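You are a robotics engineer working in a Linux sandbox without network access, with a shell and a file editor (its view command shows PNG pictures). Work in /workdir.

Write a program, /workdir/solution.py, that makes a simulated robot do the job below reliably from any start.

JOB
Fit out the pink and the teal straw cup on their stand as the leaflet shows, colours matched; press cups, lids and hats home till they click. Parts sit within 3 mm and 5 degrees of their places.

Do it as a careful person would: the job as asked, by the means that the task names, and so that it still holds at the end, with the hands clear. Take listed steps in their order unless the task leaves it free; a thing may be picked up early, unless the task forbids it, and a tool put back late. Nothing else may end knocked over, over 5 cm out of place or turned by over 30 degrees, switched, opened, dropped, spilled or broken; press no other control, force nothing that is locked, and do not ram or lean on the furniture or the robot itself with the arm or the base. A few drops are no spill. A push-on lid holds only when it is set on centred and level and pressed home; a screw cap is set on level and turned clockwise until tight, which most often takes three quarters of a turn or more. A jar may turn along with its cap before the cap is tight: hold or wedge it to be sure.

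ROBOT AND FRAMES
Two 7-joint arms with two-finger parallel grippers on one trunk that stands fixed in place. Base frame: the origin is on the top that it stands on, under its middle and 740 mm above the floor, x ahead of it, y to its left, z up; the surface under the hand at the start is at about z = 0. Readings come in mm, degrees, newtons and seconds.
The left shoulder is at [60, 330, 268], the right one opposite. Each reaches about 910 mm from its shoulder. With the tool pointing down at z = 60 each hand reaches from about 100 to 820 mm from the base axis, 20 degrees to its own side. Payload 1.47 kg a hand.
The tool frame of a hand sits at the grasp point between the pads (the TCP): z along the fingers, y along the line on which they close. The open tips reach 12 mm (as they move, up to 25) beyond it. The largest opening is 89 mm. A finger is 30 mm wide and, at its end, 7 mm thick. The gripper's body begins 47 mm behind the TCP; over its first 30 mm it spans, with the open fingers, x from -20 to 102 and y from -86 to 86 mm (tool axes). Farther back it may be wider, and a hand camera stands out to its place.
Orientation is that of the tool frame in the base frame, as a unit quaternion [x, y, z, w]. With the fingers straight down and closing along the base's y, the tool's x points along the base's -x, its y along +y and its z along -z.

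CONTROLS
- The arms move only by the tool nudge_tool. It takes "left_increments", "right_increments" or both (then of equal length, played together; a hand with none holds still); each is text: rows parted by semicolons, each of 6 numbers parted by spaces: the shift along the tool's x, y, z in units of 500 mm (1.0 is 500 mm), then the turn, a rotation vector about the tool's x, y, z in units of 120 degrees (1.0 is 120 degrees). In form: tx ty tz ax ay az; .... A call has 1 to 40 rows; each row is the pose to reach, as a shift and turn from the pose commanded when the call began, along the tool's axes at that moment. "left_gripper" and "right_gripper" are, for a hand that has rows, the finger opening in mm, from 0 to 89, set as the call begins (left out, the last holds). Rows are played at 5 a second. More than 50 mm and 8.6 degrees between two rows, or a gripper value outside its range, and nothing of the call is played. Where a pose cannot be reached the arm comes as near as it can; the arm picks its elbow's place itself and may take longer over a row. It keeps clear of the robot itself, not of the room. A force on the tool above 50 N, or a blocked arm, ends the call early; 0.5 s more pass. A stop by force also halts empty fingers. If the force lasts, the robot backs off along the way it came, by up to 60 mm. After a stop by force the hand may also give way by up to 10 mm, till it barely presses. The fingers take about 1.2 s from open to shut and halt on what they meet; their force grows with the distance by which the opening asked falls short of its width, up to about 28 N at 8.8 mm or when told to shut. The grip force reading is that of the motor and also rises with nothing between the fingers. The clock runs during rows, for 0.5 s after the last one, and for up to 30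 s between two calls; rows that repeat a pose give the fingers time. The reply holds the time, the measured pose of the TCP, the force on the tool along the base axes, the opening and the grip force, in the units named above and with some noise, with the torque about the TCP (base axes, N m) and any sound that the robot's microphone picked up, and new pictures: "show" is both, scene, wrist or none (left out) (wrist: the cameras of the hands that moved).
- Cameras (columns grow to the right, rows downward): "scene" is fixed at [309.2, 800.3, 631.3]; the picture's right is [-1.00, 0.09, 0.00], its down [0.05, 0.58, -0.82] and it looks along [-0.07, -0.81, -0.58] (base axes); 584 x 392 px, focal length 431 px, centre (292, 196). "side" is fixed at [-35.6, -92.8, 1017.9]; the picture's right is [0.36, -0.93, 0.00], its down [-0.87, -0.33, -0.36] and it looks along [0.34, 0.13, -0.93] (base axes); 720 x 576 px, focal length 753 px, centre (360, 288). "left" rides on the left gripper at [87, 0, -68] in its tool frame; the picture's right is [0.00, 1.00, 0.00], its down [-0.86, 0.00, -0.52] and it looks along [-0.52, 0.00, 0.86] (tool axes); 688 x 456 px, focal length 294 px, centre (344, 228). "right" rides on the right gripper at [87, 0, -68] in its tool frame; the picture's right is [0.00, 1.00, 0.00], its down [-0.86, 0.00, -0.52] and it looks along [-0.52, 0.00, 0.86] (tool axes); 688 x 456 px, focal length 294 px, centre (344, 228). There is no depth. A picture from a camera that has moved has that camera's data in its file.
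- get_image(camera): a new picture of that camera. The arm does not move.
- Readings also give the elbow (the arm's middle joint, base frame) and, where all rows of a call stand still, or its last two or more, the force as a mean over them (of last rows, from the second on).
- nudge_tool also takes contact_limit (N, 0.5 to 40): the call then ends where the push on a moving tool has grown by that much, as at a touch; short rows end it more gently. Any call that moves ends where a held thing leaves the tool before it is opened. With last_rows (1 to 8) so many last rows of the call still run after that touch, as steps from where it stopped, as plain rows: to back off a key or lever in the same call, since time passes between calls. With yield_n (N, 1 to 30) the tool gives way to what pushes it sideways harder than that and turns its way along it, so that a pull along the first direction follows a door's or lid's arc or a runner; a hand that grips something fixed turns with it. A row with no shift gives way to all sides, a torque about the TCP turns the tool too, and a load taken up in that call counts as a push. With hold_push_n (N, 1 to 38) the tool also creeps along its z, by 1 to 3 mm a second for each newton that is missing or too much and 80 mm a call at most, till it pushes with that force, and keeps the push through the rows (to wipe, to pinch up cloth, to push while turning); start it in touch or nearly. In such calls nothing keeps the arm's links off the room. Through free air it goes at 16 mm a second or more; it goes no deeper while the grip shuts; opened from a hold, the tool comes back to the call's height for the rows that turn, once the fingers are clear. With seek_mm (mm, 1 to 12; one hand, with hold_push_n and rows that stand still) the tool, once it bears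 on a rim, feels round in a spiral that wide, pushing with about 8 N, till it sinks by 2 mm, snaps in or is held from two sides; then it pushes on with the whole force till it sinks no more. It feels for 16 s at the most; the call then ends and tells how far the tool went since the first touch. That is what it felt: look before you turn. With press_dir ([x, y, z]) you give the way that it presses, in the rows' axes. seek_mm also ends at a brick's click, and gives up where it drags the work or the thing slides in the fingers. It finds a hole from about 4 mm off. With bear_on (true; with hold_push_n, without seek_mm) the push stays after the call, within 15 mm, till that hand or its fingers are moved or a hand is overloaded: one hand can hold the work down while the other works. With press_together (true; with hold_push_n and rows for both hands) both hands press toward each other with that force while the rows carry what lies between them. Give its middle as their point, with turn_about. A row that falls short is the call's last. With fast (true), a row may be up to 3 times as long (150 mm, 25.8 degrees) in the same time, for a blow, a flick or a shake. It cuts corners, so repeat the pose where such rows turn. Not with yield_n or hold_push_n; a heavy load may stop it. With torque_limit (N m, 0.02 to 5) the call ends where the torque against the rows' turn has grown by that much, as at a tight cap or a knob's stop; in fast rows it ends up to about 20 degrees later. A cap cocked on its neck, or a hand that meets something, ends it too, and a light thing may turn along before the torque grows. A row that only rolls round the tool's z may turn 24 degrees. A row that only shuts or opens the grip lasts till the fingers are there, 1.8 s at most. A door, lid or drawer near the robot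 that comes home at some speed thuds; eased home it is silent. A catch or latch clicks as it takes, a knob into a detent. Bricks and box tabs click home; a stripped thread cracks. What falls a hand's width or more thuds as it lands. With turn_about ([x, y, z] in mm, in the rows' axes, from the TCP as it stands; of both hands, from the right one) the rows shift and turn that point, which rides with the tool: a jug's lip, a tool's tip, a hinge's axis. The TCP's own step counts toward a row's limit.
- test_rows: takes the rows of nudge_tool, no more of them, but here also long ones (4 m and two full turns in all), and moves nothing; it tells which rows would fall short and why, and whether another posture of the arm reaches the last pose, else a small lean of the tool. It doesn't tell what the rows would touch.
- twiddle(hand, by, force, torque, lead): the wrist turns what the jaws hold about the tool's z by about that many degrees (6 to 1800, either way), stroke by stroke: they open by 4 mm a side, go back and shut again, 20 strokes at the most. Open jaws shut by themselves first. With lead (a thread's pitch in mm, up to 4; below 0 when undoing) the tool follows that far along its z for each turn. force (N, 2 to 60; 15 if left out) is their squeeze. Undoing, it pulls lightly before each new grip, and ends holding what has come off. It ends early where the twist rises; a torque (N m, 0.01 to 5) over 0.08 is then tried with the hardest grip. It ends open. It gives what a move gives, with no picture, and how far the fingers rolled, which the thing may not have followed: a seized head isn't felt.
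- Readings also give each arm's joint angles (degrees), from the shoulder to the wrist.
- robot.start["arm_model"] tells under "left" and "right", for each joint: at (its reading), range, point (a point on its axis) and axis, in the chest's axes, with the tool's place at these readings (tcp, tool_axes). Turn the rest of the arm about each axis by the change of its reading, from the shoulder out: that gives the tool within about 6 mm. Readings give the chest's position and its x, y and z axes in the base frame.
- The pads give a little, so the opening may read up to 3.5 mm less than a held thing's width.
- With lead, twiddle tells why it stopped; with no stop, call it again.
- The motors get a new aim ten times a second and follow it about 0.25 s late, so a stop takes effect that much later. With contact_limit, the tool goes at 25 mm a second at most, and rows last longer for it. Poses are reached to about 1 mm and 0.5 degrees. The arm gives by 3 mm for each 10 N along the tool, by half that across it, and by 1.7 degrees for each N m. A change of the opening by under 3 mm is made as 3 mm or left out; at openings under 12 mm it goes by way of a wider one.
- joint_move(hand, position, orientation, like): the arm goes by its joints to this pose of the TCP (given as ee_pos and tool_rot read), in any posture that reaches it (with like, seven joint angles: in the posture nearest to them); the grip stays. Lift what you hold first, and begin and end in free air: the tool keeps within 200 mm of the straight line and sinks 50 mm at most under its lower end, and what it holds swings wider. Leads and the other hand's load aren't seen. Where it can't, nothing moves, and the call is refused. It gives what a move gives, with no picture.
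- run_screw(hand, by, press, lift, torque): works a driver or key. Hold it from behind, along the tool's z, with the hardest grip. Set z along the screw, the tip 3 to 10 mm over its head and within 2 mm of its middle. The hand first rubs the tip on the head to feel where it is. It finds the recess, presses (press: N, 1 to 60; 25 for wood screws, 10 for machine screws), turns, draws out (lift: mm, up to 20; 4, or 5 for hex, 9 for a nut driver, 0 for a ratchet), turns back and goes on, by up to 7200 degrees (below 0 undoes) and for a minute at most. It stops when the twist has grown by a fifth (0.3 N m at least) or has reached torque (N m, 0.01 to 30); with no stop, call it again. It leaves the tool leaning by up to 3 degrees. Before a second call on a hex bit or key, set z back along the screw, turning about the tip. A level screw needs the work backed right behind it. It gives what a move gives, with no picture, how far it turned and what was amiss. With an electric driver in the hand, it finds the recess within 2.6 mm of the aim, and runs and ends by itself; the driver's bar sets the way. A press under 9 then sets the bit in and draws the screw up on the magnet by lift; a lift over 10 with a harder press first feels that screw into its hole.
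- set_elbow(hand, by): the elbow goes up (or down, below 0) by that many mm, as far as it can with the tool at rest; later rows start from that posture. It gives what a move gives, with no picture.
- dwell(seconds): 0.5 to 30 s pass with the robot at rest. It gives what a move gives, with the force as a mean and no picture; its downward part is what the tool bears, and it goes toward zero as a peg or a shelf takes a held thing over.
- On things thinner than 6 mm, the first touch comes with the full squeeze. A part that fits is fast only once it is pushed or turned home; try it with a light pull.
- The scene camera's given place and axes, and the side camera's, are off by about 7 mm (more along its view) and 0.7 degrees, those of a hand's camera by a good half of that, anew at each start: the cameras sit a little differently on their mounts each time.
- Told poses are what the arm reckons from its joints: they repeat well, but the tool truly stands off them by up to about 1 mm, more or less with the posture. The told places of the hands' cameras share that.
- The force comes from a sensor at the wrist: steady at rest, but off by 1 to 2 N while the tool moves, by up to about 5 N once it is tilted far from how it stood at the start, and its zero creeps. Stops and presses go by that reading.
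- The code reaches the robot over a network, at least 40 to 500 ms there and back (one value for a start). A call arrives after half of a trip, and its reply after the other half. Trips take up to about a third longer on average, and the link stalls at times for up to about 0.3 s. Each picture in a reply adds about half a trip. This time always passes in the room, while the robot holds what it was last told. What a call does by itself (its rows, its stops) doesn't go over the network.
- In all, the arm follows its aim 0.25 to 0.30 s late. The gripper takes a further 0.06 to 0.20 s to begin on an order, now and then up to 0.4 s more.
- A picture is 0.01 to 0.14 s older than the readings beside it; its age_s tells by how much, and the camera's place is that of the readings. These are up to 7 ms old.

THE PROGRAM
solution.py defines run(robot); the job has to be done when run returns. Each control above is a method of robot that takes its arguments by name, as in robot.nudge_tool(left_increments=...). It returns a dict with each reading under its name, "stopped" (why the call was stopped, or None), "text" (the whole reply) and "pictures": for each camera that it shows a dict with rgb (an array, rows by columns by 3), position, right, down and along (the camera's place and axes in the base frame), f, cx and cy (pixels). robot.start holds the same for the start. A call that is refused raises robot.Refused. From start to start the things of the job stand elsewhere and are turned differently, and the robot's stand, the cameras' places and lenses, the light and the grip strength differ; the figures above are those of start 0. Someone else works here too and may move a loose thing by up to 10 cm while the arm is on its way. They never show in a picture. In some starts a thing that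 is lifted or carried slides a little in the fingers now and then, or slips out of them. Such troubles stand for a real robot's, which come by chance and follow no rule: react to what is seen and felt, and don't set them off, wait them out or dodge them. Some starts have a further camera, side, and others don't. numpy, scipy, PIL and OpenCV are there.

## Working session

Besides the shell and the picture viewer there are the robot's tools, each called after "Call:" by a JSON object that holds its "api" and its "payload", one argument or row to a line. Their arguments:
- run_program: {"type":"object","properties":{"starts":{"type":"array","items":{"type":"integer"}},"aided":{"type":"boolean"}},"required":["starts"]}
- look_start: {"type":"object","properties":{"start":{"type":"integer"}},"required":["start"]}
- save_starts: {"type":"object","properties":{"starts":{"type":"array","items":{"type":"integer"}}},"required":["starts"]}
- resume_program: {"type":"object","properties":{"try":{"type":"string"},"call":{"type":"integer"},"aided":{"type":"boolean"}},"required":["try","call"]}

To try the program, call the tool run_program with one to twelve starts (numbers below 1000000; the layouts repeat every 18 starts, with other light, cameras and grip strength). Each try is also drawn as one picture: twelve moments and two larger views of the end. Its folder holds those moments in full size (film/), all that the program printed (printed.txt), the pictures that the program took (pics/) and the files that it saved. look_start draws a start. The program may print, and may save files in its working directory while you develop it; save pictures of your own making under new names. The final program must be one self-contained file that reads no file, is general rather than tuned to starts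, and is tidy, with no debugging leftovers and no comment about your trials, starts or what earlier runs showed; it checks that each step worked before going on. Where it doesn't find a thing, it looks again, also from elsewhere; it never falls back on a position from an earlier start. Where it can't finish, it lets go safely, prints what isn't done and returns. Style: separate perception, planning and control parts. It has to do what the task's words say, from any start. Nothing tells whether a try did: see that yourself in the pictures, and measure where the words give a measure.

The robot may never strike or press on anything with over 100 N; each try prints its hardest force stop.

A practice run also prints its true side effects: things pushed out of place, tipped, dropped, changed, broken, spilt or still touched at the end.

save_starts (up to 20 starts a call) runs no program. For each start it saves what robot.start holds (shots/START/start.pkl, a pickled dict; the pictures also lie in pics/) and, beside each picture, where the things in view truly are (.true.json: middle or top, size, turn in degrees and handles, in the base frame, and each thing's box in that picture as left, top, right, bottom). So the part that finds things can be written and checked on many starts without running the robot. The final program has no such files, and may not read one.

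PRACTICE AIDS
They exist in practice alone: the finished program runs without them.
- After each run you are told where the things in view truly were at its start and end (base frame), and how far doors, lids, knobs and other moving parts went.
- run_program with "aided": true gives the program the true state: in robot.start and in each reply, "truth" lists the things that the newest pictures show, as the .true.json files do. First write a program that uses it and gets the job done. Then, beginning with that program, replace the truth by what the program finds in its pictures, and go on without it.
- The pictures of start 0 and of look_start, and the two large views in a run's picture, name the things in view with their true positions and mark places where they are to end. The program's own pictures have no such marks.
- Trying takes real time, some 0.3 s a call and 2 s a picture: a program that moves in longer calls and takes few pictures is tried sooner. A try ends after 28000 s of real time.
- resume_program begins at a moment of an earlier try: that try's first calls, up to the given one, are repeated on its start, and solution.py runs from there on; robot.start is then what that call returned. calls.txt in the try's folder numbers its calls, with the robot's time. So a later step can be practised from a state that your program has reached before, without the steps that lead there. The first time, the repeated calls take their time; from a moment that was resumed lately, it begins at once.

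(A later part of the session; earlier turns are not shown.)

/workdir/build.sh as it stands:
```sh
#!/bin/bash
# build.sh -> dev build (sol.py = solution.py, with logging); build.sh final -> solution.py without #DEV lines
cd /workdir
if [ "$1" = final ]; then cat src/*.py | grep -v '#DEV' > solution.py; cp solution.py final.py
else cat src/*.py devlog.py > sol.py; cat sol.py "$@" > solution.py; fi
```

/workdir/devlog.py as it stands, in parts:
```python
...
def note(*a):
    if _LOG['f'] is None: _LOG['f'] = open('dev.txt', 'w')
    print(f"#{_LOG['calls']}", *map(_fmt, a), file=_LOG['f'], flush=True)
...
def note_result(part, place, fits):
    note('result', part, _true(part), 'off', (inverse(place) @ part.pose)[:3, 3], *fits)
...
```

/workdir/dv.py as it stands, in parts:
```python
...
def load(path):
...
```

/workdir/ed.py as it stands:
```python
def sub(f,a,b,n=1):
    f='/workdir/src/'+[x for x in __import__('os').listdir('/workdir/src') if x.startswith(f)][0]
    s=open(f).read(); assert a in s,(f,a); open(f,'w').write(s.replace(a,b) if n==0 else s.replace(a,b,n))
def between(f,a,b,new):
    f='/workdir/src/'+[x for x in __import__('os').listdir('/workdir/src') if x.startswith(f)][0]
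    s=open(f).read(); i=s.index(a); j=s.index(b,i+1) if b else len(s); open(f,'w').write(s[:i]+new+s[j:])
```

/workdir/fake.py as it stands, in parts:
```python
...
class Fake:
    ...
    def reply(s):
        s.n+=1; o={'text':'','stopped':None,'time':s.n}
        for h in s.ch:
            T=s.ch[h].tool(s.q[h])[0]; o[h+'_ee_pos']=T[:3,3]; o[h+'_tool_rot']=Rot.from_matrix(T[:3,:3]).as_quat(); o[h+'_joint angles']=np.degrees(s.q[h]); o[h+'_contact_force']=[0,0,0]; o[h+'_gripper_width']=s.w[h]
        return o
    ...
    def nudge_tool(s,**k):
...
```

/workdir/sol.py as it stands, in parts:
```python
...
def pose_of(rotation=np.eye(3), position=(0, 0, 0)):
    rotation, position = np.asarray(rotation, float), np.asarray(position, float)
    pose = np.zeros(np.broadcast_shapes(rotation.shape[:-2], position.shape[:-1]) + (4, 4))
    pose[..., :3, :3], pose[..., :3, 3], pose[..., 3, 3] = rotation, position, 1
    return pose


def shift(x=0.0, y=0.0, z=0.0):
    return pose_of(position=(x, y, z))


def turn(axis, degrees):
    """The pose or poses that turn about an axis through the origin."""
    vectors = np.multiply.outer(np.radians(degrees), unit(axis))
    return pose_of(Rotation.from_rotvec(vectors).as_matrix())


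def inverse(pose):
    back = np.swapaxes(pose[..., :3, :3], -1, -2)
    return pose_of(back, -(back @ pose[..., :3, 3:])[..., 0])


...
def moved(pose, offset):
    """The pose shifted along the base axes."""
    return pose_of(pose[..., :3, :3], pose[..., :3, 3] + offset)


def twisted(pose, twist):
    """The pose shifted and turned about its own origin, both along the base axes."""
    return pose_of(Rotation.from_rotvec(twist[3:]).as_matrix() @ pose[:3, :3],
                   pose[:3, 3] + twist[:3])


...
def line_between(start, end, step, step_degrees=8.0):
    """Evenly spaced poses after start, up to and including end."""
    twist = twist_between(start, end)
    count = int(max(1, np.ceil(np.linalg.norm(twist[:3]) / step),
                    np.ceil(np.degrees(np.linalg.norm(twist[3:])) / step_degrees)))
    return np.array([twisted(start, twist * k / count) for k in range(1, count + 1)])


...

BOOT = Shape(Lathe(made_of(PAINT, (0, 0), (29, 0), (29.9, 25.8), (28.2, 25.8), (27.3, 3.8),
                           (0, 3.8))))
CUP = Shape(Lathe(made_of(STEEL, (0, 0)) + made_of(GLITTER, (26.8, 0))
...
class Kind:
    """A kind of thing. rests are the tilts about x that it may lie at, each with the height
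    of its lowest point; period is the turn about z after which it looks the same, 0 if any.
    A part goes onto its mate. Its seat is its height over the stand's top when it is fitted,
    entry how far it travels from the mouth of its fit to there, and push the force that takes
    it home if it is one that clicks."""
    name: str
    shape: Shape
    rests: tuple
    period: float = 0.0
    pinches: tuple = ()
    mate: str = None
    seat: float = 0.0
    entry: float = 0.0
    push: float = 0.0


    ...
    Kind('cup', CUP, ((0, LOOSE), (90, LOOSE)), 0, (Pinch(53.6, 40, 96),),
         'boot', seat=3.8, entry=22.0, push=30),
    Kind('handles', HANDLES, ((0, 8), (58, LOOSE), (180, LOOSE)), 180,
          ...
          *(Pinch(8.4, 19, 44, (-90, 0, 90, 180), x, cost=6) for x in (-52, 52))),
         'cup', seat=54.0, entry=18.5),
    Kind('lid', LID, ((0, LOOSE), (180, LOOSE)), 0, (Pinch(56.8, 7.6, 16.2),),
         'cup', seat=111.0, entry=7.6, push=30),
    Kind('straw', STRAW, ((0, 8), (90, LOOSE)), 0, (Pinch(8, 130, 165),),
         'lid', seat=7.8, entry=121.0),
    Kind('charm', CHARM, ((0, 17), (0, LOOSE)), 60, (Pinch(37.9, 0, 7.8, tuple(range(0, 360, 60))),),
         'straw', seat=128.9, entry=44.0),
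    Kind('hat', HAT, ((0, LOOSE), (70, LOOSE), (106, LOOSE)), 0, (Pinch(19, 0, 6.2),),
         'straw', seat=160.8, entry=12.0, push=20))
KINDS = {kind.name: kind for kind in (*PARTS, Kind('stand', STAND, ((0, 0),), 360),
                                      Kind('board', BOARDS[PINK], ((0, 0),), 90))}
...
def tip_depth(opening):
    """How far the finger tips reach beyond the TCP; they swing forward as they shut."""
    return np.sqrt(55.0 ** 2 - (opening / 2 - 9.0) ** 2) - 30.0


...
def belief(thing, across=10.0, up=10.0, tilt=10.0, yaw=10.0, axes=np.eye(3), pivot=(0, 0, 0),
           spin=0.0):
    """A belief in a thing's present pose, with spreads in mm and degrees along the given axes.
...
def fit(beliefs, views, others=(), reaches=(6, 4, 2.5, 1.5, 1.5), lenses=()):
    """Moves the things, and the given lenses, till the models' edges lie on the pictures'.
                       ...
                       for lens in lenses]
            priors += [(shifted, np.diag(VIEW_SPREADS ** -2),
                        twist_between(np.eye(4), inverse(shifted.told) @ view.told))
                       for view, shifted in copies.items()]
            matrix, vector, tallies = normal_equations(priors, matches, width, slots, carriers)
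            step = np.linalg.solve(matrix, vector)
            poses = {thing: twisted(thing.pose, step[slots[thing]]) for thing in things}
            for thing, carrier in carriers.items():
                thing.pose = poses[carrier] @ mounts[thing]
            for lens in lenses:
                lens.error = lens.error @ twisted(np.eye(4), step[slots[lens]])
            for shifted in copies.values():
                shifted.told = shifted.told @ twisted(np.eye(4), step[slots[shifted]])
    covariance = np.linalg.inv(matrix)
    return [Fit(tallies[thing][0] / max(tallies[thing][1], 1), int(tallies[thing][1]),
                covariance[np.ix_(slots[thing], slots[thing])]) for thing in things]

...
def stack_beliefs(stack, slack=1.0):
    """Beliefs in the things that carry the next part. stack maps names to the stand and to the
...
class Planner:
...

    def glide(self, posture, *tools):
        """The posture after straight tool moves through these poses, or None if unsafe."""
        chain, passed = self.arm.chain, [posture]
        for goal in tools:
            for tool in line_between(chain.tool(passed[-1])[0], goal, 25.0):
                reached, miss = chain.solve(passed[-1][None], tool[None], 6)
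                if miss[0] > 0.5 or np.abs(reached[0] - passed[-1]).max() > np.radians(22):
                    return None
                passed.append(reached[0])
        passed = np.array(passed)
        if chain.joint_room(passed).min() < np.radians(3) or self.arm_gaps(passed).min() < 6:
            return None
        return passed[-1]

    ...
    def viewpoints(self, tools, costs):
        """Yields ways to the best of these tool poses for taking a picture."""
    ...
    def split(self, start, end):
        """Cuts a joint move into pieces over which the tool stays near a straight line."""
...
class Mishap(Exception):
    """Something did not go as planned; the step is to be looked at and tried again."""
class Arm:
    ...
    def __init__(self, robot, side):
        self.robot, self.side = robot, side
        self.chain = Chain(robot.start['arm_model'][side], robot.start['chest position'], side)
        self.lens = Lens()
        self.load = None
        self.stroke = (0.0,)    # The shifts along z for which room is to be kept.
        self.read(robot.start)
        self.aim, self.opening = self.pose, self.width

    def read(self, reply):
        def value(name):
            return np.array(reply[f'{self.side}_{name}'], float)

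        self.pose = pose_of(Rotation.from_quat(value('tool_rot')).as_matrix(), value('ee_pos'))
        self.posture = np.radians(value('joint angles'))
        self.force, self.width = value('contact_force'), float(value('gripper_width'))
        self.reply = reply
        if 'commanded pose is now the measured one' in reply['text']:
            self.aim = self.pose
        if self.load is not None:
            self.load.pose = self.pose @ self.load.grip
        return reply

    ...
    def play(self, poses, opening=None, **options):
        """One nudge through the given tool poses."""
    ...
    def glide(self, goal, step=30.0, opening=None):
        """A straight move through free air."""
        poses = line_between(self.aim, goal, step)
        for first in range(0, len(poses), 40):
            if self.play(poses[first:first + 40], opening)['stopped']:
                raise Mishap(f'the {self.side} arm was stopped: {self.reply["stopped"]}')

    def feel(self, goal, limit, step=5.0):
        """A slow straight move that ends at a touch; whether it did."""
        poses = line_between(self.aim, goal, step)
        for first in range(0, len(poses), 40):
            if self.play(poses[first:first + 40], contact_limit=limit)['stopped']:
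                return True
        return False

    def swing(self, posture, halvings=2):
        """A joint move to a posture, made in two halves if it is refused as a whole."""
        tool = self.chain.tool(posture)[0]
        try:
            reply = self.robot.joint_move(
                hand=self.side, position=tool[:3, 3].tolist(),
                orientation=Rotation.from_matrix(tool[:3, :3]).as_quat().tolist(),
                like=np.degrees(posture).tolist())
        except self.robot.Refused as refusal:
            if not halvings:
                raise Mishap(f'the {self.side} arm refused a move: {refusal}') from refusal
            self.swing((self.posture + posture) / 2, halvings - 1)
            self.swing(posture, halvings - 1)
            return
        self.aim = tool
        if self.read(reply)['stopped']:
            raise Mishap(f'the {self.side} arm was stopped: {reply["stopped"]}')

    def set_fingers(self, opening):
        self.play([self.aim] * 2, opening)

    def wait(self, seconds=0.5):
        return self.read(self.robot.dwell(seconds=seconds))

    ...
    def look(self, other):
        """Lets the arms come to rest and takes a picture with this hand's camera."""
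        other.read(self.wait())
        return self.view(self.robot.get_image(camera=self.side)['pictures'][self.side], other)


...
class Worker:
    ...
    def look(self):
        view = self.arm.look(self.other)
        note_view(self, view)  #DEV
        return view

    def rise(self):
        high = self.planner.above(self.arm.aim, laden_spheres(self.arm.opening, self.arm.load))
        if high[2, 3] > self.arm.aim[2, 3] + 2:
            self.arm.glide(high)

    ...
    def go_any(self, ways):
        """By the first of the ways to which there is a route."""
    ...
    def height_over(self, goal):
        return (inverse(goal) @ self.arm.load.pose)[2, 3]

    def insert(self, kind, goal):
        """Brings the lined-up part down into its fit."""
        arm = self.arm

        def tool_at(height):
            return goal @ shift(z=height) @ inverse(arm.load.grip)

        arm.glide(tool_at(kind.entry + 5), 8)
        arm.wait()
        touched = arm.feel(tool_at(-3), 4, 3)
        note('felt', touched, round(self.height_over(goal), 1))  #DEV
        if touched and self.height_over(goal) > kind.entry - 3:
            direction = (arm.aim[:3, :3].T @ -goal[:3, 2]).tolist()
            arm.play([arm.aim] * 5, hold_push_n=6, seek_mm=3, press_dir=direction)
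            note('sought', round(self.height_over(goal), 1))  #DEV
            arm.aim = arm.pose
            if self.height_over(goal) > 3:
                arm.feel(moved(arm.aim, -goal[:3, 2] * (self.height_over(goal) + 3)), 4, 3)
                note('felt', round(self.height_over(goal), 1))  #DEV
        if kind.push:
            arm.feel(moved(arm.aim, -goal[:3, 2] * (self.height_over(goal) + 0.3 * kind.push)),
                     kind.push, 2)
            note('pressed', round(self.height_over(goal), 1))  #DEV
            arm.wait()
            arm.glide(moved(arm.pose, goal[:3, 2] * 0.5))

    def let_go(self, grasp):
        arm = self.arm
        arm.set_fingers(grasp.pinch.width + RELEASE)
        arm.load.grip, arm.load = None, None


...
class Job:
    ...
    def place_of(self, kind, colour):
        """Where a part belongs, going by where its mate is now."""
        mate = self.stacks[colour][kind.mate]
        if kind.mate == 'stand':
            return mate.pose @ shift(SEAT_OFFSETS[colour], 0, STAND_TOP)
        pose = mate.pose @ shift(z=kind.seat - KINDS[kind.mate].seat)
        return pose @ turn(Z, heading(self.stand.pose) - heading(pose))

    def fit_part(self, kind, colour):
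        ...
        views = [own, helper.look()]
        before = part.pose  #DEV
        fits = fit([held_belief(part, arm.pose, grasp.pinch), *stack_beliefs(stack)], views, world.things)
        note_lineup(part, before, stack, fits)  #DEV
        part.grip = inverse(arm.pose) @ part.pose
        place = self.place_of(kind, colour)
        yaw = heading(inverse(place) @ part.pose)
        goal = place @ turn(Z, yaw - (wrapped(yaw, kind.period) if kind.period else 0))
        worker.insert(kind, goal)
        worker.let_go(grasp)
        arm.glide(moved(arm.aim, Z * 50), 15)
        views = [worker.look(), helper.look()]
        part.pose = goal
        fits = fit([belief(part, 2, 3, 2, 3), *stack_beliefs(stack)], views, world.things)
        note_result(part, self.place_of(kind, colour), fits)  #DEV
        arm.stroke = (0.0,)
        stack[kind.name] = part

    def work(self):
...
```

Call:
{"api": "run_program", "payload": {
  "starts": [1,9,14],
  "aided": true
}}

```text
start 1: the program crashed; ended at 297 s after 184 calls; force stops 0; side effects: none; picture: runs/010_start1/film.png
truly, at the start (base frame, mm): white cup stand middle [328.0, 26.0, 13.0], turned 5.0 degrees; pink cup boot middle [243.0, -145.0, 21.0], turned -90.0 degrees; pink handle ring middle [413.0, -170.0, 40.0], turned -90.0 degrees; pink straw middle [418.0, -310.0, 91.0], turned -90.0 degrees; snowflake charm middle [238.0, -220.0, 21.0], turned -90.0 degrees; teal cup boot middle [219.0, 193.0, 19.0], turned 80.0 degrees; teal handle ring middle [409.0, 276.0, 40.0], turned -91.0 degrees; teal straw middle [416.0, 416.0, 91.0], turned -91.0 degrees; snowflake charm middle [235.0, 330.0, 21.0], turned -91.0 degrees; pink glitter cup middle [333.0, -295.0, 66.0],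 turned -90.0 degrees; pink cup lid middle [323.0, -190.0, 17.0], turned -90.0 degrees; pink straw hat middle [288.0, -75.0, 7.0], turned -135.0 degrees; teal glitter cup middle [331.0, 403.0, 66.0], turned -91.0 degrees; teal cup lid middle [320.0, 325.0, 17.0], turned 113.0 degrees; teal straw hat middle [263.0, 177.0, 7.0], turned 40.0 degrees; leaflet middle [600.0, 9.0, 133.0], turned -85.0 degrees
truly, at the end (base frame, mm): white cup stand middle [328.0, 26.0, 13.0], turned 5.0 degrees; pink cup boot middle [260.0, 22.0, 29.0], turned -101.0 degrees; pink handle ring middle [413.0, -170.0, 40.0], turned -90.0 degrees; pink straw middle [418.0, -310.0, 91.0], turned -90.0 degrees; snowflake charm middle [238.0, -220.0, 21.0], turned -90.0 degrees; teal cup boot middle [396.0, 31.0, 29.0], turned 133.0 degrees; teal handle ring middle [409.0, 276.0, 40.0], turned -91.0 degrees; teal straw middle [416.0, 416.0, 91.0], turned -91.0 degrees; snowflake charm middle [235.0, 330.0, 21.0], turned -91.0 degrees; pink glitter cup middle [261.0, 22.0, 79.0], turned -39.0 degrees; pink cup lid middle [323.0, -190.0, 17.0], turned -90.0 degrees; pink straw hat middle [288.0, -75.0, 7.0], turned -135.0 degrees; teal glitter cup middle [397.0, 31.0, 79.0], turned -128.0 degrees; teal cup lid middle [320.0, 325.0, 17.0], turned 113.0 degrees; teal straw hat middle [263.0, 177.0, 7.0], turned 40.0 degrees; pink parts board middle [328.0, -220.0, 32.0], turned -90.0 degrees
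Traceback (most recent call last):
  File "solution.py", line 2014, in run
    Job(robot).work()
    ~~~~~~~~~~~~~~~^^
  File "solution.py", line 2007, in work
    self.fit_part(kind, colour)
    ~~~~~~~~~~~~~^^^^^^^^^^^^^^
  File "solution.py", line 1966, in fit_part
    raise Mishap(f'the {part.name} is not where it was')
<run_path>.Mishap: the handles is not where it was

start 9: the program crashed; ended at 326 s after 204 calls; force stops 0; side effects: none; picture: runs/010_start9/film.png
truly, at the start (base frame, mm): white cup stand middle [361.0, 59.0, 13.0], turned 91.0 degrees; pink cup boot middle [254.0, -141.0, 21.0], turned -92.0 degrees; pink handle ring middle [423.0, -171.0, 40.0], turned -92.0 degrees; pink straw middle [424.0, -311.0, 91.0], turned -92.0 degrees; snowflake charm middle [247.0, -216.0, 21.0], turned -92.0 degrees; teal cup boot middle [346.0, 335.0, 21.0], turned 179.0 degrees; teal handle ring middle [420.0, 280.0, 40.0], turned -94.0 degrees; teal straw middle [434.0, 419.0, 91.0], turned -94.0 degrees; snowflake charm middle [249.0, 341.0, 21.0], turned -94.0 degrees; pink glitter cup middle [340.0, -294.0, 66.0], turned -92.0 degrees; pink cup lid middle [339.0, -163.0, 17.0], turned 75.0 degrees; pink straw hat middle [319.0, -234.0, 16.0], turned 59.0 degrees; teal glitter cup middle [348.0, 410.0, 66.0], turned -94.0 degrees; teal cup lid middle [323.0, 237.0, 17.0], turned 166.0 degrees; teal straw hat middle [211.0, 236.0, 15.0], turned 164.0 degrees; pink parts board middle [337.0, -219.0, 32.0], turned -92.0 degrees
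truly, at the end (base frame, mm): white cup stand middle [361.0, 59.0, 13.0], turned 91.0 degrees; pink cup boot middle [364.0, -9.0, 29.0], turned -107.0 degrees; pink handle ring middle [364.0, -9.0, 101.0], turned -89.0 degrees; pink straw middle [424.0, -311.0, 91.0], turned -92.0 degrees; snowflake charm middle [247.0, -216.0, 21.0], turned -92.0 degrees; teal cup boot middle [360.0, 126.0, 29.0], turned -150.0 degrees; teal handle ring middle [420.0, 280.0, 40.0], turned -94.0 degrees; teal straw middle [434.0, 419.0, 91.0], turned -94.0 degrees; snowflake charm middle [249.0, 341.0, 21.0], turned -94.0 degrees; pink glitter cup middle [364.0, -9.0, 79.0], turned 3.0 degrees; pink cup lid middle [339.0, -163.0, 17.0], turned 75.0 degrees; pink straw hat middle [321.0, -236.0, 15.0], turned 12.0 degrees; teal glitter cup middle [361.0, 126.0, 79.0], turned -130.0 degrees; teal cup lid middle [323.0, 237.0, 17.0], turned 166.0 degrees; teal straw hat middle [211.0, 236.0, 15.0], turned 164.0 degrees; leaflet middle [609.0, 24.0, 133.0], turned -85.0 degrees
Traceback (most recent call last):
  File "solution.py", line 2014, in run
    Job(robot).work()
    ~~~~~~~~~~~~~~~^^
  File "solution.py", line 2007, in work
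    self.fit_part(kind, colour)
    ~~~~~~~~~~~~~^^^^^^^^^^^^^^
  File "solution.py", line 1998, in fit_part
    fits = fit([belief(part, 2, 3, 2, 3), *stack_beliefs(stack)], views, world.things)
  File "solution.py", line 840, in fit
    priors = [(each.thing, each.firmness, twist_between(each.thing.pose, each.pose))
                                          ~~~~~~~~~~~~~^^^^^^^^^^^^^^^^^^^^^^^^^^^^
  File "solution.py", line 73, in twist_between
    Rotation.from_matrix(spin).as_rotvec()], axis=-1)
    ~~~~~~~~~~~~~~~~~~~~^^^^^^
  File "scipy/spatial/transform/_rotation.pyx", line 1143, in scipy.spatial.transform._rotation.Rotation.from_matrix
ValueError: Non-positive determinant (left-handed or null coordinate frame) in rotation matrix 0: [[ 2.18779755e-40 -2.18148188e-38  1.20602092e-40]
 [-2.18148188e-38  2.17518445e-36 -1.20253942e-38]
 [ 1.20602092e-40 -1.20253942e-38  6.64817667e-41]].

start 14: the program crashed; ended at 366 s after 191 calls; force stops 0; side effects: none; picture: runs/010_start14/film.png
truly, at the start (base frame, mm): white cup stand middle [227.0, -34.0, 13.0], turned -21.0 degrees; pink cup boot middle [179.0, -184.0, 19.0], turned -147.0 degrees; pink handle ring middle [352.0, -262.0, 40.0], turned -88.0 degrees; pink straw middle [362.0, -402.0, 91.0], turned -88.0 degrees; snowflake charm middle [179.0, -319.0, 21.0], turned -88.0 degrees; teal cup boot middle [201.0, 130.0, 21.0], turned 43.0 degrees; teal handle ring middle [378.0, 174.0, 40.0], turned -89.0 degrees; teal straw middle [381.0, 314.0, 91.0], turned -89.0 degrees; snowflake charm middle [202.0, 222.0, 21.0], turned -89.0 degrees; pink glitter cup middle [277.0, -390.0, 66.0], turned -88.0 degrees; pink cup lid middle [271.0, -256.0, 17.0], turned 7.0 degrees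; pink straw hat middle [333.0, -395.0, 15.0], turned -67.0 degrees; teal glitter cup middle [296.0, 298.0, 66.0], turned -89.0 degrees; teal cup lid middle [297.0, 192.0, 17.0], turned 1.0 degrees; teal straw hat middle [201.0, 297.0, 22.0], turned -89.0 degrees; pink parts board middle [269.0, -315.0, 32.0], turned -88.0 degrees
truly, at the end (base frame, mm): white cup stand middle [227.0, -34.0, 13.0], turned -21.0 degrees; pink cup boot middle [163.0, -9.0, 29.0], turned 178.0 degrees; pink handle ring middle [352.0, -262.0, 40.0], turned -88.0 degrees; pink straw middle [362.0, -402.0, 91.0], turned -88.0 degrees; snowflake charm middle [179.0, -319.0, 21.0], turned -88.0 degrees; teal cup boot middle [290.0, -59.0, 29.0], turned -35.0 degrees; teal handle ring middle [378.0, 174.0, 40.0], turned -89.0 degrees; teal straw middle [381.0, 314.0, 91.0], turned -89.0 degrees; snowflake charm middle [202.0, 222.0, 21.0], turned -89.0 degrees; pink glitter cup middle [163.0, -9.0, 78.0], turned -62.0 degrees; pink cup lid middle [271.0, -256.0, 17.0], turned 7.0 degrees; pink straw hat middle [333.0, -395.0, 15.0], turned -67.0 degrees; teal glitter cup middle [290.0, -59.0, 79.0], turned -159.0 degrees; teal cup lid middle [297.0, 192.0, 17.0], turned 1.0 degrees; teal straw hat middle [201.0, 297.0, 22.0], turned -89.0 degrees; pink parts board middle [269.0, -315.0, 32.0], turned -88.0 degrees
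Traceback (most recent call last):
  File "solution.py", line 2014, in run
    Job(robot).work()
    ~~~~~~~~~~~~~~~^^
  File "solution.py", line 2007, in work
    self.fit_part(kind, colour)
    ~~~~~~~~~~~~~^^^^^^^^^^^^^^
  File "solution.py", line 1966, in fit_part
    raise Mishap(f'the {part.name} is not where it was')
<run_path>.Mishap: the handles is not where it was
```

```bash
cd /workdir/runs && for s in 1 9 14; do echo == $s; grep -A30 'GRASP <cupp' 010_start$s/dev.txt | cut -c1-230; done; grep -E 'contact_limit|hold_push|sound|click' 010_start1/replies.txt | tail -6 | cut -c1-520
```

```text
== 1
#96 === GRASP <cupp [333.2, -295.7, 66.6] t0.0 h0> cost 2.6 w53.6 open72 lean 0/0 grip [0.0, 0.0, 93.7] q [-20.0, -30.0, 30.0, 165.0, 21.0, 44.0, 36.0] [0.0, 0.0, 60.0, 141.0, -1.0, 39.0, 56.0] cpu 53
#104 still <cupp [333.2, -295.7, 66.6] t0.0 h0> <cupp [332.4, -295.4, 66.4] t0.1 h1> [0.43/598]
#121 lineup <cupp [261.0, 20.6, 117.4] t0.5 h52> true [261.0, 21.0, 117.0] t0 y-42.0 moved [-0.05, 0.11, -0.77, -0.1, -0.12, 2.54] [0.56/434] [0.64/745] [0.47/224] <bootp [260.4, 21.6, 29.9] t0.2 h-10> true [261.0, 21.0, 29.0] t0 
#124 felt True 1.1
#125 pressed -2.0
#133 result <cupp [260.6, 22.1, 79.6] t0.6 h53> true [261.0, 22.0, 79.0] t0 y-39.0 off [-0.56, -0.11, 1.56] [0.53/420] [0.63/740] [0.42/168]
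#136 === GRASP <cupt [331.3, 403.4, 65.8] t0.0 h-0> cost 3.3 w53.6 open72 lean 0/1 grip [0.0, 0.0, 93.7] q [12.0, -29.0, -30.0, 164.0, -20.0, 44.0, -135.0] [42.0, 7.0, 0.0, 132.0, -1.0, 41.0, -133.0] cpu 61
#146 still <cupt [331.3, 403.4, 65.8] t0.0 h-0> <cupt [331.1, 402.7, 65.9] t0.1 h-4> [0.39/611]
#161 lineup <cupt [395.2, 33.7, 116.3] t0.3 h-38> true [396.0, 34.0, 116.0] t0 y-127.0 moved [-0.29, 0.62, -0.04, 0.0, 0.0, 2.67] [0.58/418] [0.10/165] [0.47/195] <boott [395.6, 32.0, 28.9] t0.5 h-41> true [396.0, 32.0, 29.0] t0 y
#164 felt True 2.1
#165 pressed 0.3
#173 result <cupt [395.2, 32.0, 77.0] t0.5 h-38> true [397.0, 31.0, 79.0] t0 y-128.0 off [-0.0, -0.0, 0.01] [0.00/0] [0.00/0] [0.00/0]
#175 === GRASP <handlesp [413.3, -170.2, 40.7] t0.0 h90> cost 2.9 w57.9 open76 lean 0/1 grip [0.0, -0.0, 68.8] q [-36.0, -1.0, 60.0, 145.0, 2.0, 36.0, 113.0] [-0.0, -11.0, 60.0, 138.0, 13.0, 48.0, 48.0] cpu 62
#184 still <handlesp [413.3, -170.2, 40.7] t0.0 h90> <handlesp [413.3, -170.2, 40.7] t0.0 h90> [0.00/0]
== 9
#94 === GRASP <cupp [339.7, -294.4, 66.0] t0.0 h0> cost 2.5 w53.6 open72 lean 0/0 grip [0.0, -0.0, 93.7] q [-20.0, -29.0, 30.0, 163.0, 20.0, 44.0, 142.0] [17.0, 7.0, 30.0, 133.0, -5.0, 41.0, 109.0] cpu 47
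#103 still <cupp [339.7, -294.4, 66.0] t0.0 h0> <cupp [340.0, -293.6, 66.0] t0.1 h-5> [0.52/596]
#120 lineup <cupp [363.9, -10.2, 118.6] t0.5 h93> true [364.0, -10.0, 118.0] t0 y4.0 moved [0.16, 0.06, 0.2, 0.12, 0.12, 1.23] [0.66/465] [0.70/656] [0.46/245] <bootp [364.1, -10.0, 28.8] t0.2 h-15> true [364.0, -9.0, 29.0] t0 y-1
#123 felt True 2.5
#124 pressed -1.3
#132 result <cupp [364.2, -9.3, 79.7] t0.3 h92> true [364.0, -9.0, 79.0] t0 y3.0 off [0.11, -0.03, 2.74] [0.65/421] [0.69/692] [0.52/186]
#134 === GRASP <cupt [348.6, 410.7, 66.3] t0.0 h-0> cost 2.8 w53.6 open72 lean 0/0 grip [0.0, 0.0, 93.7] q [-16.0, -21.0, 0.0, 161.0, 0.0, 40.0, -151.0] [34.0, -7.0, 0.0, 149.0, 0.0, 38.0, -130.0] cpu 50
#144 still <cupt [348.6, 410.7, 66.3] t0.0 h-0> <cupt [348.0, 409.9, 66.4] t0.1 h7> [0.41/598]
#158 lineup <cupt [361.0, 126.0, 116.7] t0.2 h-27> true [360.0, 127.0, 116.0] t0 y-129.0 moved [0.91, -0.51, -0.69, -0.15, 0.13, 1.11] [0.54/471] [0.52/646] [0.58/223] <boott [360.5, 125.6, 30.8] t0.4 h30> true [360.0, 126.0, 29.0
#161 felt True 0.1
#162 pressed -0.7
#170 result <cupt [360.1, 125.9, 80.0] t0.5 h-29> true [361.0, 126.0, 79.0] t0 y-130.0 off [-0.49, 0.11, 1.75] [0.60/450] [0.00/0] [0.45/137]
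#172 === GRASP <handlesp [423.7, -171.5, 40.6] t0.0 h88> cost 3.0 w57.9 open76 lean 0/0 grip [0.0, -0.0, 68.8] q [-37.0, 2.0, 60.0, 143.0, -3.0, 36.0, 117.0] [-13.0, 2.0, 60.0, 130.0, -3.0, 48.0, 138.0] cpu 52
#179 still <handlesp [423.7, -171.5, 40.6] t0.0 h88> <handlesp [423.5, -171.4, 40.9] t0.1 h88> [0.77/587]
#195 lineup <handlesp [364.1, -8.6, 138.3] t0.3 h91> true [364.0, -9.0, 138.0] t0 y-89.0 moved [-0.11, 0.96, 0.22, 0.67, 0.09, 0.15] [0.60/444] [0.00/0] [0.54/658] <cupp [364.2, -9.5, 79.6] t0.4 h92> true [364.0, -9.0, 79.0] t0 y3
#198 felt True 0.7
== 14
#96 === GRASP <cupp [277.2, -390.1, 66.3] t0.0 h-0> cost 4.2 w53.6 open72 lean 15/15 grip [25.6, -0.0, 77.7] q [-46.0, -28.0, 30.0, 163.0, 19.0, 58.0, -3.0] [2.0, -25.0, 60.0, 146.0, 41.0, 62.0, 39.0] cpu 71
#105 still <cupp [277.2, -390.1, 66.3] t0.0 h-0> <cupp [276.8, -388.9, 65.8] t0.1 h3> [0.43/637]
#125 lineup <cupp [162.5, -10.0, 118.4] t0.1 h25> true [163.0, -10.0, 117.0] t0 y-66.0 moved [1.05, -0.18, 0.91, -0.14, -0.45, 0.96] [0.49/440] [0.63/692] [0.53/281] <bootp [161.8, -9.4, 29.4] t0.2 h53> true [163.0, -10.0, 29.0] t
#128 felt True 2.6
#129 pressed -3.9
#137 result <cupp [162.6, -8.0, 78.5] t0.0 h27> true [163.0, -9.0, 78.0] t0 y-62.0 off [-0.61, 2.28, 1.37] [0.54/411] [0.61/682] [0.33/191]
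#139 === GRASP <cupt [295.8, 298.5, 66.2] t0.0 h-0> cost 6.7 w53.6 open72 lean 0/0 grip [0.0, 0.0, 80.0] q [-43.0, -57.0, 60.0, 169.0, 55.0, 64.0, 43.0] [60.0, 8.0, 0.0, 131.0, -0.0, 41.0, 69.0] cpu 100
#152 still <cupt [295.8, 298.5, 66.2] t0.0 h-0> <cupt [296.6, 297.7, 66.2] t0.1 h2> [0.56/607]
#167 lineup <cupt [289.4, -57.9, 114.5] t0.6 h-66> true [289.0, -58.0, 112.0] t0 y-159.0 moved [0.58, 0.22, -3.33, -0.06, -0.39, -1.04] [0.34/361] [0.23/135] [0.43/223] <boott [290.2, -58.6, 30.5] t0.5 h-80> true [290.0, -58.0, 29
#170 felt True 2.5
#171 pressed -0.3
#179 result <cupt [289.8, -58.7, 78.6] t0.5 h-66> true [290.0, -59.0, 79.0] t0 y-159.0 off [0.0, 0.0, 0.01] [0.00/0] [0.00/0] [0.00/0]
#182 === GRASP <handlesp [352.1, -261.7, 41.0] t0.0 h92> cost 4.0 w57.9 open76 lean 0/0 grip [0.0, -0.0, 68.8] q [-41.0, -30.0, 60.0, 160.0, 39.0, 44.0, 72.0] [11.0, -36.0, 60.0, 149.0, 37.0, 58.0, 41.0] cpu 107
#191 still <handlesp [352.1, -261.7, 41.0] t0.0 h92> <handlesp [352.1, -261.7, 41.0] t0.0 h92> [0.00/0]
#106 nudge_tool {'contact_limit': 5, 'right_increments': '8 rows to [-0.0, -0.0, 40.0, -0.0, 0.0, 0.0]'} 188.9 [332.8, -295.5, 103.0] [0.5, 0.3, -0.1] [-0.04, 0.07, 0.01] 71.6 0.1  []
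#124 nudge_tool {'contact_limit': 4, 'right_increments': '10 rows to [0.1, 0.1, 30.0, -0.0, -0.0, 0.0]'} 217.4 [261.2, 21.3, 116.6] [0.1, -0.4, 0.5] [-0.03, 0.08, 0.0] 54.1 27.0 STOP stopped in row 10 (right hand): the force on the tool changed by as much as was asked; the commanded pose now lies on the row's line, as far along as the tool got ["stopped in row 10 (right hand): the force on the tool changed by as much as was asked; the commanded pose now lies on the row's line, as far along as the tool got"]
#125 nudge_tool {'contact_limit': 30, 'right_increments': '6 rows to [0.1, 0.0, 10.1, 0.0, 0.0, 0.0]'} 219.3 [262.9, 22.5, 113.5] [-2.0, -4.6, 16.5] [-0.26, 0.13, 0.01] 54.1 27.9  []
#148 nudge_tool {'contact_limit': 5, 'left_increments': '8 rows to [0.0, -0.0, 40.0, 0.0, -0.0, -0.0]'} 251.1 [330.3, 403.3, 102.3] [0.0, -0.6, 0.2] [0.08, 0.0, 0.01] 71.6 0.0  []
#164 nudge_tool {'contact_limit': 4, 'left_increments': '10 rows to [0.0, 0.0, 30.0, -0.0, -0.0, 0.0]'} 275.4 [395.4, 32.2, 116.0] [0.0, -0.3, -0.4] [0.12, 0.0, 0.01] 54.1 26.8 STOP stopped in row 10 (left hand): the force on the tool changed by as much as was asked; the commanded pose now lies on the row's line, as far along as the tool got ["stopped in row 10 (left hand): the force on the tool changed by as much as was asked; the commanded pose now lies on the row's line, as far along as the tool got"]
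#165 nudge_tool {'contact_limit': 30, 'left_increments': '6 rows to [0.0, 0.0, 11.1, 0.0, 0.0, 0.0]'} 277.3 [397.6, 30.8, 114.2] [-2.4, 2.3, 15.8] [0.25, 0.06, 0.01] 54.1 26.7  []
```

```bash
cd /workdir && python3 - <<'E'
from ed import *
sub('10','''    return pose_of(Rotation.from_rotvec(twist[3:]).as_matrix() @ pose[:3, :3],
                   pose[:3, 3] + twist[:3])''','''    spin = Rotation.from_rotvec(twist[3:]) * Rotation.from_matrix(pose[:3, :3])
    return pose_of(spin.as_matrix(), pose[:3, 3] + twist[:3])''')
sub('40',"thing.pose = poses[carrier] @ mounts[thing]","thing.pose = twisted(poses[carrier] @ mounts[thing], np.zeros(6))")
E
sed -n '118,150p' runs/010_start1/calls.txt | tr '\n' ';'; sed -n '122,128p' runs/010_start1/replies.txt | cut -c1-200; wc -l runs/010_start1/calls.txt runs/010_start1/replies.txt
```

```text
118 209.1 s joint_move;119 210.0 s nudge_tool;120 211.1 s dwell;121 211.3 s get_image;122 213.5 s nudge_tool;123 214.6 s dwell;124 217.4 s nudge_tool;125 219.3 s nudge_tool;126 220.5 s dwell;127 221.3 s nudge_tool;128 222.6 s nudge_tool;129 224.1 s nudge_tool;130 225.2 s dwell;131 225.4 s get_image;132 226.6 s dwell;133 226.7 s get_image;134 228.0 s nudge_tool;135 229.9 s joint_move;136 231.8 s joint_move;137 237.2 s nudge_tool;138 239.4 s joint_move;139 241.5 s joint_move;140 242.5 s joint_move;141 243.7 s dwell;142 244.0 s get_image;143 245.5 s nudge_tool;144 246.6 s nudge_tool;145 247.7 s dwell;146 247.8 s get_image;147 248.9 s nudge_tool;148 251.1 s nudge_tool;149 252.4 s dwell;150 254.2 s nudge_tool;#122 nudge_tool {'right_increments': '2 rows to [0.5, -0.0, 11.7, 0.5, -0.4, -0.0]'} 213.5 [261.4, 20.9, 142.5] [0.4, -0.1, -1.3] [0.0, 0.07, 0.02] 54.1 27.7  []
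#123 dwell {'seconds': 0.5} 214.6 [261.4, 20.9, 142.4] [0.3, 0.0, -1.3] [0.0, 0.07, 0.01] 54.1 27.1  []
#124 nudge_tool {'contact_limit': 4, 'right_increments': '10 rows to [0.1, 0.1, 30.0, -0.0, -0.0, 0.0]'} 217.4 [261.2, 21.3, 116.6] [0.1, -0.4, 0.5] [-0.03, 0.08, 0.0] 54.1 27.0 STOP stopped in row 10
#125 nudge_tool {'contact_limit': 30, 'right_increments': '6 rows to [0.1, 0.0, 10.1, 0.0, 0.0, 0.0]'} 219.3 [262.9, 22.5, 113.5] [-2.0, -4.6, 16.5] [-0.26, 0.13, 0.01] 54.1 27.9  []
#126 dwell {'seconds': 0.5} 220.5 [263.0, 22.5, 113.3] [-1.6, -4.5, 16.1] [-0.24, 0.13, 0.01] 54.1 27.8  []
#127 nudge_tool {'right_increments': '1 rows to [1.6, -1.0, -7.3, -0.3, 0.4, -0.0]'} 221.3 [263.1, 22.4, 114.4] [-0.3, -0.6, 1.9] [0.02, 0.06, 0.02] 54.1 27.7  []
#128 nudge_tool {'right_increments': '2 rows to [0.0, 0.0, 0.0, 0.0, 0.0, 0.0]', 'right_gripper': 62.6} 222.6 [262.9, 22.4, 113.3] [0.1, 0.0, 0.2] [0.01, 0.03, 0.01] 62.4 0.0  []
  184 runs/010_start1/calls.txt
  184 runs/010_start1/replies.txt
  368 total
```

```bash
cd /workdir && cat > solution.py <<'E'
def run(robot):
    def show(r):
        print(r['time'], r['right_ee_pos'], r['right_contact_force'], r['right_gripper_width'], [l for l in r['text'].split('\n') if not l.startswith(('time','left','right','chest','head','truth'))])
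    for k in range(9):
        show(robot.nudge_tool(right_increments='0 0 0.002 0 0 0;0 0 0.004 0 0 0;0 0 0.004 0 0 0', contact_limit=30))
    show(robot.nudge_tool(right_increments='0 0 -0.01 0 0 0;0 0 -0.02 0 0 0;0 0 -0.03 0 0 0'))
    show(robot.nudge_tool(right_increments='0 0 0 0 0 0;0 0 0 0 0 0', right_gripper=70))
E
```

```text
(no output)
```

Call:
{"api": "resume_program", "payload": {
  "try": "010_start1",
  "call": 124
}}

```text
start 1: the program ran to its end; ended at 232 s after 11 calls; force stops 0; side effects: none; picture: runs/011_start1/film.png
truly, at the start (base frame, mm): white cup stand middle [328.0, 26.0, 13.0], turned 5.0 degrees; pink cup boot middle [243.0, -145.0, 21.0], turned -90.0 degrees; pink handle ring middle [413.0, -170.0, 40.0], turned -90.0 degrees; pink straw middle [418.0, -310.0, 91.0], turned -90.0 degrees; snowflake charm middle [238.0, -220.0, 21.0], turned -90.0 degrees; teal cup boot middle [219.0, 193.0, 19.0], turned 80.0 degrees; teal handle ring middle [409.0, 276.0, 40.0], turned -91.0 degrees; teal straw middle [416.0, 416.0, 91.0], turned -91.0 degrees; snowflake charm middle [235.0, 330.0, 21.0], turned -91.0 degrees; pink glitter cup middle [333.0, -295.0, 66.0], turned -90.0 degrees; pink cup lid middle [323.0, -190.0, 17.0], turned -90.0 degrees; pink straw hat middle [288.0, -75.0, 7.0], turned -135.0 degrees; teal glitter cup middle [331.0, 403.0, 66.0], turned -91.0 degrees; teal cup lid middle [320.0, 325.0, 17.0], turned 113.0 degrees; teal straw hat middle [263.0, 177.0, 7.0], turned 40.0 degrees; leaflet middle [600.0, 9.0, 133.0], turned -85.0 degrees
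truly, at the end (base frame, mm): white cup stand middle [328.0, 26.0, 13.0], turned 4.0 degrees; pink cup boot middle [260.0, 21.0, 29.0], turned -103.0 degrees; pink handle ring middle [413.0, -170.0, 40.0], turned -90.0 degrees; pink straw middle [418.0, -310.0, 91.0], turned -90.0 degrees; snowflake charm middle [238.0, -220.0, 21.0], turned -90.0 degrees; teal cup boot middle [396.0, 32.0, 29.0], turned 132.0 degrees; teal handle ring middle [409.0, 276.0, 40.0], turned -91.0 degrees; teal straw middle [416.0, 416.0, 91.0], turned -91.0 degrees; snowflake charm middle [235.0, 330.0, 21.0], turned -91.0 degrees; pink glitter cup middle [260.0, 21.0, 79.0], turned -43.0 degrees; pink cup lid middle [323.0, -190.0, 17.0], turned -90.0 degrees; pink straw hat middle [288.0, -75.0, 7.0], turned -135.0 degrees; teal glitter cup middle [331.0, 403.0, 66.0], turned -91.0 degrees; teal cup lid middle [320.0, 325.0, 17.0], turned 113.0 degrees; teal straw hat middle [263.0, 177.0, 7.0], turned 40.0 degrees; teal parts board middle [325.0, 328.0, 32.0], turned -91.0 degrees
218.7 [261.4, 21.6, 116.6] [-0.9, -1.9, 5.2] 54.1 []
220.0 [261.5, 21.8, 116.5] [-1.5, -2.9, 7.7] 54.1 []
221.3 [262.2, 22.0, 115.9] [-2.1, -3.2, 12.0] 54.1 []
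222.5 [262.5, 22.4, 115.4] [-2.0, -4.4, 15.6] 54.1 []
223.8 [263.1, 22.6, 113.2] [-0.5, -3.7, 14.2] 54.1 []
225.1 [263.4, 22.7, 111.8] [-0.7, -4.0, 16.5] 54.1 []
226.4 [263.5, 22.3, 110.4] [-1.0, -4.6, 16.7] 54.1 []
227.7 [263.9, 22.7, 107.6] [-0.8, -5.0, 16.9] 54.1 []
229.0 [263.9, 22.7, 105.4] [-0.8, -4.7, 16.6] 54.1 []
230.3 [261.1, 21.3, 112.9] [0.5, -0.2, -1.5] 54.1 []
231.8 [261.4, 21.4, 113.8] [0.4, 0.0, 0.0] 70.4 []
```

```bash
cd /workdir && cat > xp.py <<'E'

class Mini(Arm):
    def __init__(s, robot, side):
        s.robot, s.side, s.load = robot, side, None; s.read(robot.start); s.aim = s.pose
    def show(s, tag=''):
        r = s.reply; print(tag, r['time'], s.pose[:3,3].round(1), s.force, s.width, [l[:90] for l in r['text'].split('\n') if not l.startswith(('time','left','right','chest','head','truth'))])
E
cat > x1.py <<'E'
def run(robot):
    a = Mini(robot, 'right'); T = a.aim.copy(); T[:3,3] = (260.6, 21.6, 178); a.glide(T); a.set_fingers(39)
    a.feel(moved(T, -Z*30), 4); a.show('touch')
    for k in range(7):
        a.play([moved(a.aim, -Z*1), moved(a.aim, -Z*2), moved(a.aim, -Z*2)], contact_limit=30); a.show()
    a.glide(moved(a.aim, Z*25), 5); a.feel(moved(T, -Z*30), 4); a.show('touch'); a.glide(T)
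E
./build.sh xp.py x1.py
```

```text
(no output)
```

Call:
{"api": "resume_program", "payload": {
  "try": "010_start1",
  "call": 132
}}

```text
start 1: the program crashed; ended at 244 s after 11 calls; force stops 0; side effects: none; picture: runs/012_start1/film.png
truly, at the start (base frame, mm): white cup stand middle [328.0, 26.0, 13.0], turned 5.0 degrees; pink cup boot middle [243.0, -145.0, 21.0], turned -90.0 degrees; pink handle ring middle [413.0, -170.0, 40.0], turned -90.0 degrees; pink straw middle [418.0, -310.0, 91.0], turned -90.0 degrees; snowflake charm middle [238.0, -220.0, 21.0], turned -90.0 degrees; teal cup boot middle [219.0, 193.0, 19.0], turned 80.0 degrees; teal handle ring middle [409.0, 276.0, 40.0], turned -91.0 degrees; teal straw middle [416.0, 416.0, 91.0], turned -91.0 degrees; snowflake charm middle [235.0, 330.0, 21.0], turned -91.0 degrees; pink glitter cup middle [333.0, -295.0, 66.0], turned -90.0 degrees; pink cup lid middle [323.0, -190.0, 17.0], turned -90.0 degrees; pink straw hat middle [288.0, -75.0, 7.0], turned -135.0 degrees; teal glitter cup middle [331.0, 403.0, 66.0], turned -91.0 degrees; teal cup lid middle [320.0, 325.0, 17.0], turned 113.0 degrees; teal straw hat middle [263.0, 177.0, 7.0], turned 40.0 degrees; leaflet middle [600.0, 9.0, 133.0], turned -85.0 degrees
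truly, at the end (base frame, mm): white cup stand middle [328.0, 26.0, 13.0], turned 4.0 degrees; pink cup boot middle [261.0, 22.0, 29.0], turned -101.0 degrees; pink handle ring middle [413.0, -170.0, 40.0], turned -90.0 degrees; pink straw middle [418.0, -310.0, 91.0], turned -90.0 degrees; snowflake charm middle [238.0, -220.0, 21.0], turned -90.0 degrees; teal cup boot middle [396.0, 32.0, 29.0], turned 132.0 degrees; teal handle ring middle [409.0, 276.0, 40.0], turned -91.0 degrees; snowflake charm middle [235.0, 330.0, 21.0], turned -91.0 degrees; pink glitter cup middle [261.0, 22.0, 78.0], turned -38.0 degrees; pink cup lid middle [323.0, -190.0, 17.0], turned -90.0 degrees; pink straw hat middle [288.0, -75.0, 7.0], turned -135.0 degrees; teal glitter cup middle [331.0, 403.0, 66.0], turned -91.0 degrees; teal straw hat middle [263.0, 177.0, 7.0], turned 40.0 degrees; teal parts board middle [325.0, 328.0, 32.0], turned -91.0 degrees; pink parts board middle [328.0, -220.0, 32.0], turned -90.0 degrees; leaflet middle [600.0, 9.0, 133.0], turned -85.0 degrees
touch 230.7 [261.   22.  160.1] [ 0.3 -0.2  0.8] 39.6 ['stopped in row 6 (right hand): the force on the tool changed by as much as was asked; the ']
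 231.9 [261.   21.8 159.9] [ 0.3 -0.6  4.6] 39.6 []
 233.9 [261.6  22.4 159.8] [-0.2 -1.5  9.4] 39.3 []
 235.2 [261.8  22.3 159.6] [-0.8 -1.9 12.6] 39.6 []
 237.1 [261.9  22.1 159.2] [-2.8 -6.1 20.2] 36.7 ['heard: snap']
 239.1 [262.1  22.2 158.7] [-1.9 -3.7 16.2] 38.4 []
 240.9 [262.5  23.2 158.7] [-3.7 -5.8 24.5] 36.4 []
 242.2 [262.6  23.6 158.6] [-4.6 -7.1 28.8] 36.7 []
Traceback (most recent call last):
  File "solution.py", line 2074, in run
    a.glide(moved(a.aim, Z*25), 5); a.feel(moved(T, -Z*30), 4); a.show('touch'); a.glide(T)
    ~~~~~~~^^^^^^^^^^^^^^^^^^^^^^^
  File "solution.py", line 1734, in glide
    raise Mishap(f'the {self.side} arm was stopped: {self.reply["stopped"]}')
<run_path>.Mishap: the right arm was stopped: stopped in row 5 (right hand): the held thing left the tool; the commanded pose is now the measured one
```

```bash
cd /workdir && python3 - <<'E'
from ed import *
sub('20',"(27.3, 3.8),\n                           (0, 3.8))","(27.3, 5.0),\n                           (0, 5.0))")
sub('20',"'boot', seat=3.8, entry=22.0, push=30)","'boot', seat=5.0, entry=21.0, tips=41)")
sub('20',"'cup', seat=54.0, entry=18.5)","'cup', seat=56.5, entry=17.5)")
sub('20',"'cup', seat=111.0, entry=7.6, push=30)","'cup', seat=112.2, entry=7.6, tips=30)")
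sub('20',"seat=7.8,","seat=9.0,"); sub('20',"seat=128.9,","seat=130.1,")
sub('20',"seat=160.8, entry=12.0, push=20)","seat=162.0, entry=12.0, tips=0)")
sub('20',"    push: float = 0.0\n","    tips: float = None\n")
sub('20',"""and push the force that takes
    it home if it is one that clicks.""","""and if it is one that clicks,
    tips is the opening at which the finger tips press on it.""")
sub('60',"        self.load = None\n","        self.load, self.clicked = None, False\n")
sub('60',"        if self.load is not None:\n            self.load.pose","        self.clicked |= any(line.startswith('heard') and ('snap' in line or 'click' in line)\n                            for line in reply['text'].splitlines())\n        if self.load is not None:\n            self.load.pose")
between('60',"    def glide(","    def swing(",'''    def move(self, goal, step, **options):
        """A straight move; why it ended early, or None. Empty fingers that come away from
        something which they touched go on."""
        for _ in range(12):
            poses = line_between(self.aim, goal, step)
            stopped = self.play(poses[:40], **options)['stopped']
            if stopped and 'left the tool' in stopped:
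                if self.load is not None:
                    raise Mishap(f'the {self.load.name} slipped out of the fingers')
            elif stopped or len(poses) <= 40:
                return stopped
        raise Mishap(f'the {self.side} arm does not get on')

    def glide(self, goal, step=30.0, opening=None):
        """A straight move through free air."""
        stopped = self.move(goal, step, opening=opening)
        if stopped:
            raise Mishap(f'the {self.side} arm was stopped: {stopped}')

    def feel(self, goal, limit, step=5.0):
        """A slow straight move that ends at a touch; whether it did."""
        return bool(self.move(goal, step, contact_limit=limit))

''')
between('70',"        if kind.push:","    def let_go",'''        if kind.tips is not None:
            touch = arm.aim
            arm.feel(moved(touch, -goal[:3, 2] * (self.height_over(goal) + 6)), 9, 2)
            note('pushed', round(self.height_over(goal), 1), arm.clicked)  #DEV
            arm.glide(moved(arm.aim, goal[:3, 2] * ((arm.pose - arm.aim)[:3, 3] @ goal[:3, 2])))

    def press(self, part, force):
        """Presses a part down with the finger tips."""
        arm, opening = self.arm, KINDS[part.name].tips
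        self.rise()
        top = part.pose @ shift(z=part.shape.high[2] + tip_depth(opening))
        if arm.aim[2, 3] < top[2, 3] + 10:
            arm.glide(moved(arm.aim, Z * (top[2, 3] + 10 - arm.aim[2, 3])))
        arm.set_fingers(opening)
        tools = top @ turn(Z, np.arange(0, 360, 15)) @ turn(Y, 180) @ shift(z=-24)
        self.go_any(self.planner.viewpoints(tools, np.zeros(len(tools))))
        clear = arm.aim
        if arm.feel(clear @ shift(z=32), 4):
            note('touch', round((inverse(top) @ arm.pose)[2, 3], 1))  #DEV
            arm.feel(arm.aim @ shift(z=0.7 * force), force, 2)
            arm.wait()
            note('pressed', round((inverse(top) @ arm.pose)[2, 3], 1), arm.force, arm.clicked)  #DEV
        arm.glide(clear, 8)

''')
sub('80',"        worker.insert(kind, goal)\n","        arm.clicked = False\n        worker.insert(kind, goal)\n")
sub('80',"        stack[kind.name] = part\n",'''        if kind.tips is not None and not arm.clicked:
            worker.press(part, 28)
            views = [worker.look(), helper.look()]
            fits = fit([belief(part, 2, 3, 2, 3), *stack_beliefs(stack)], views, world.things)
            note_result(part, self.place_of(kind, colour), fits)  #DEV
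        stack[kind.name] = part
''')
sub('80',"    Job(robot).work()\n","    if guarded(Job(robot).work): return  #DEV\n    Job(robot).work()\n")
open('/workdir/devlog.py','a').write('''
def guarded(f):
    import traceback
    try: f()
    except Exception as e:
        note(traceback.format_exc()); print('EXC', repr(e)[:150])
    note('END cpu', round(time.process_time()))
    return True
''')
E
./build.sh; python3 -c "import sol"
```

```text
(no output)
```

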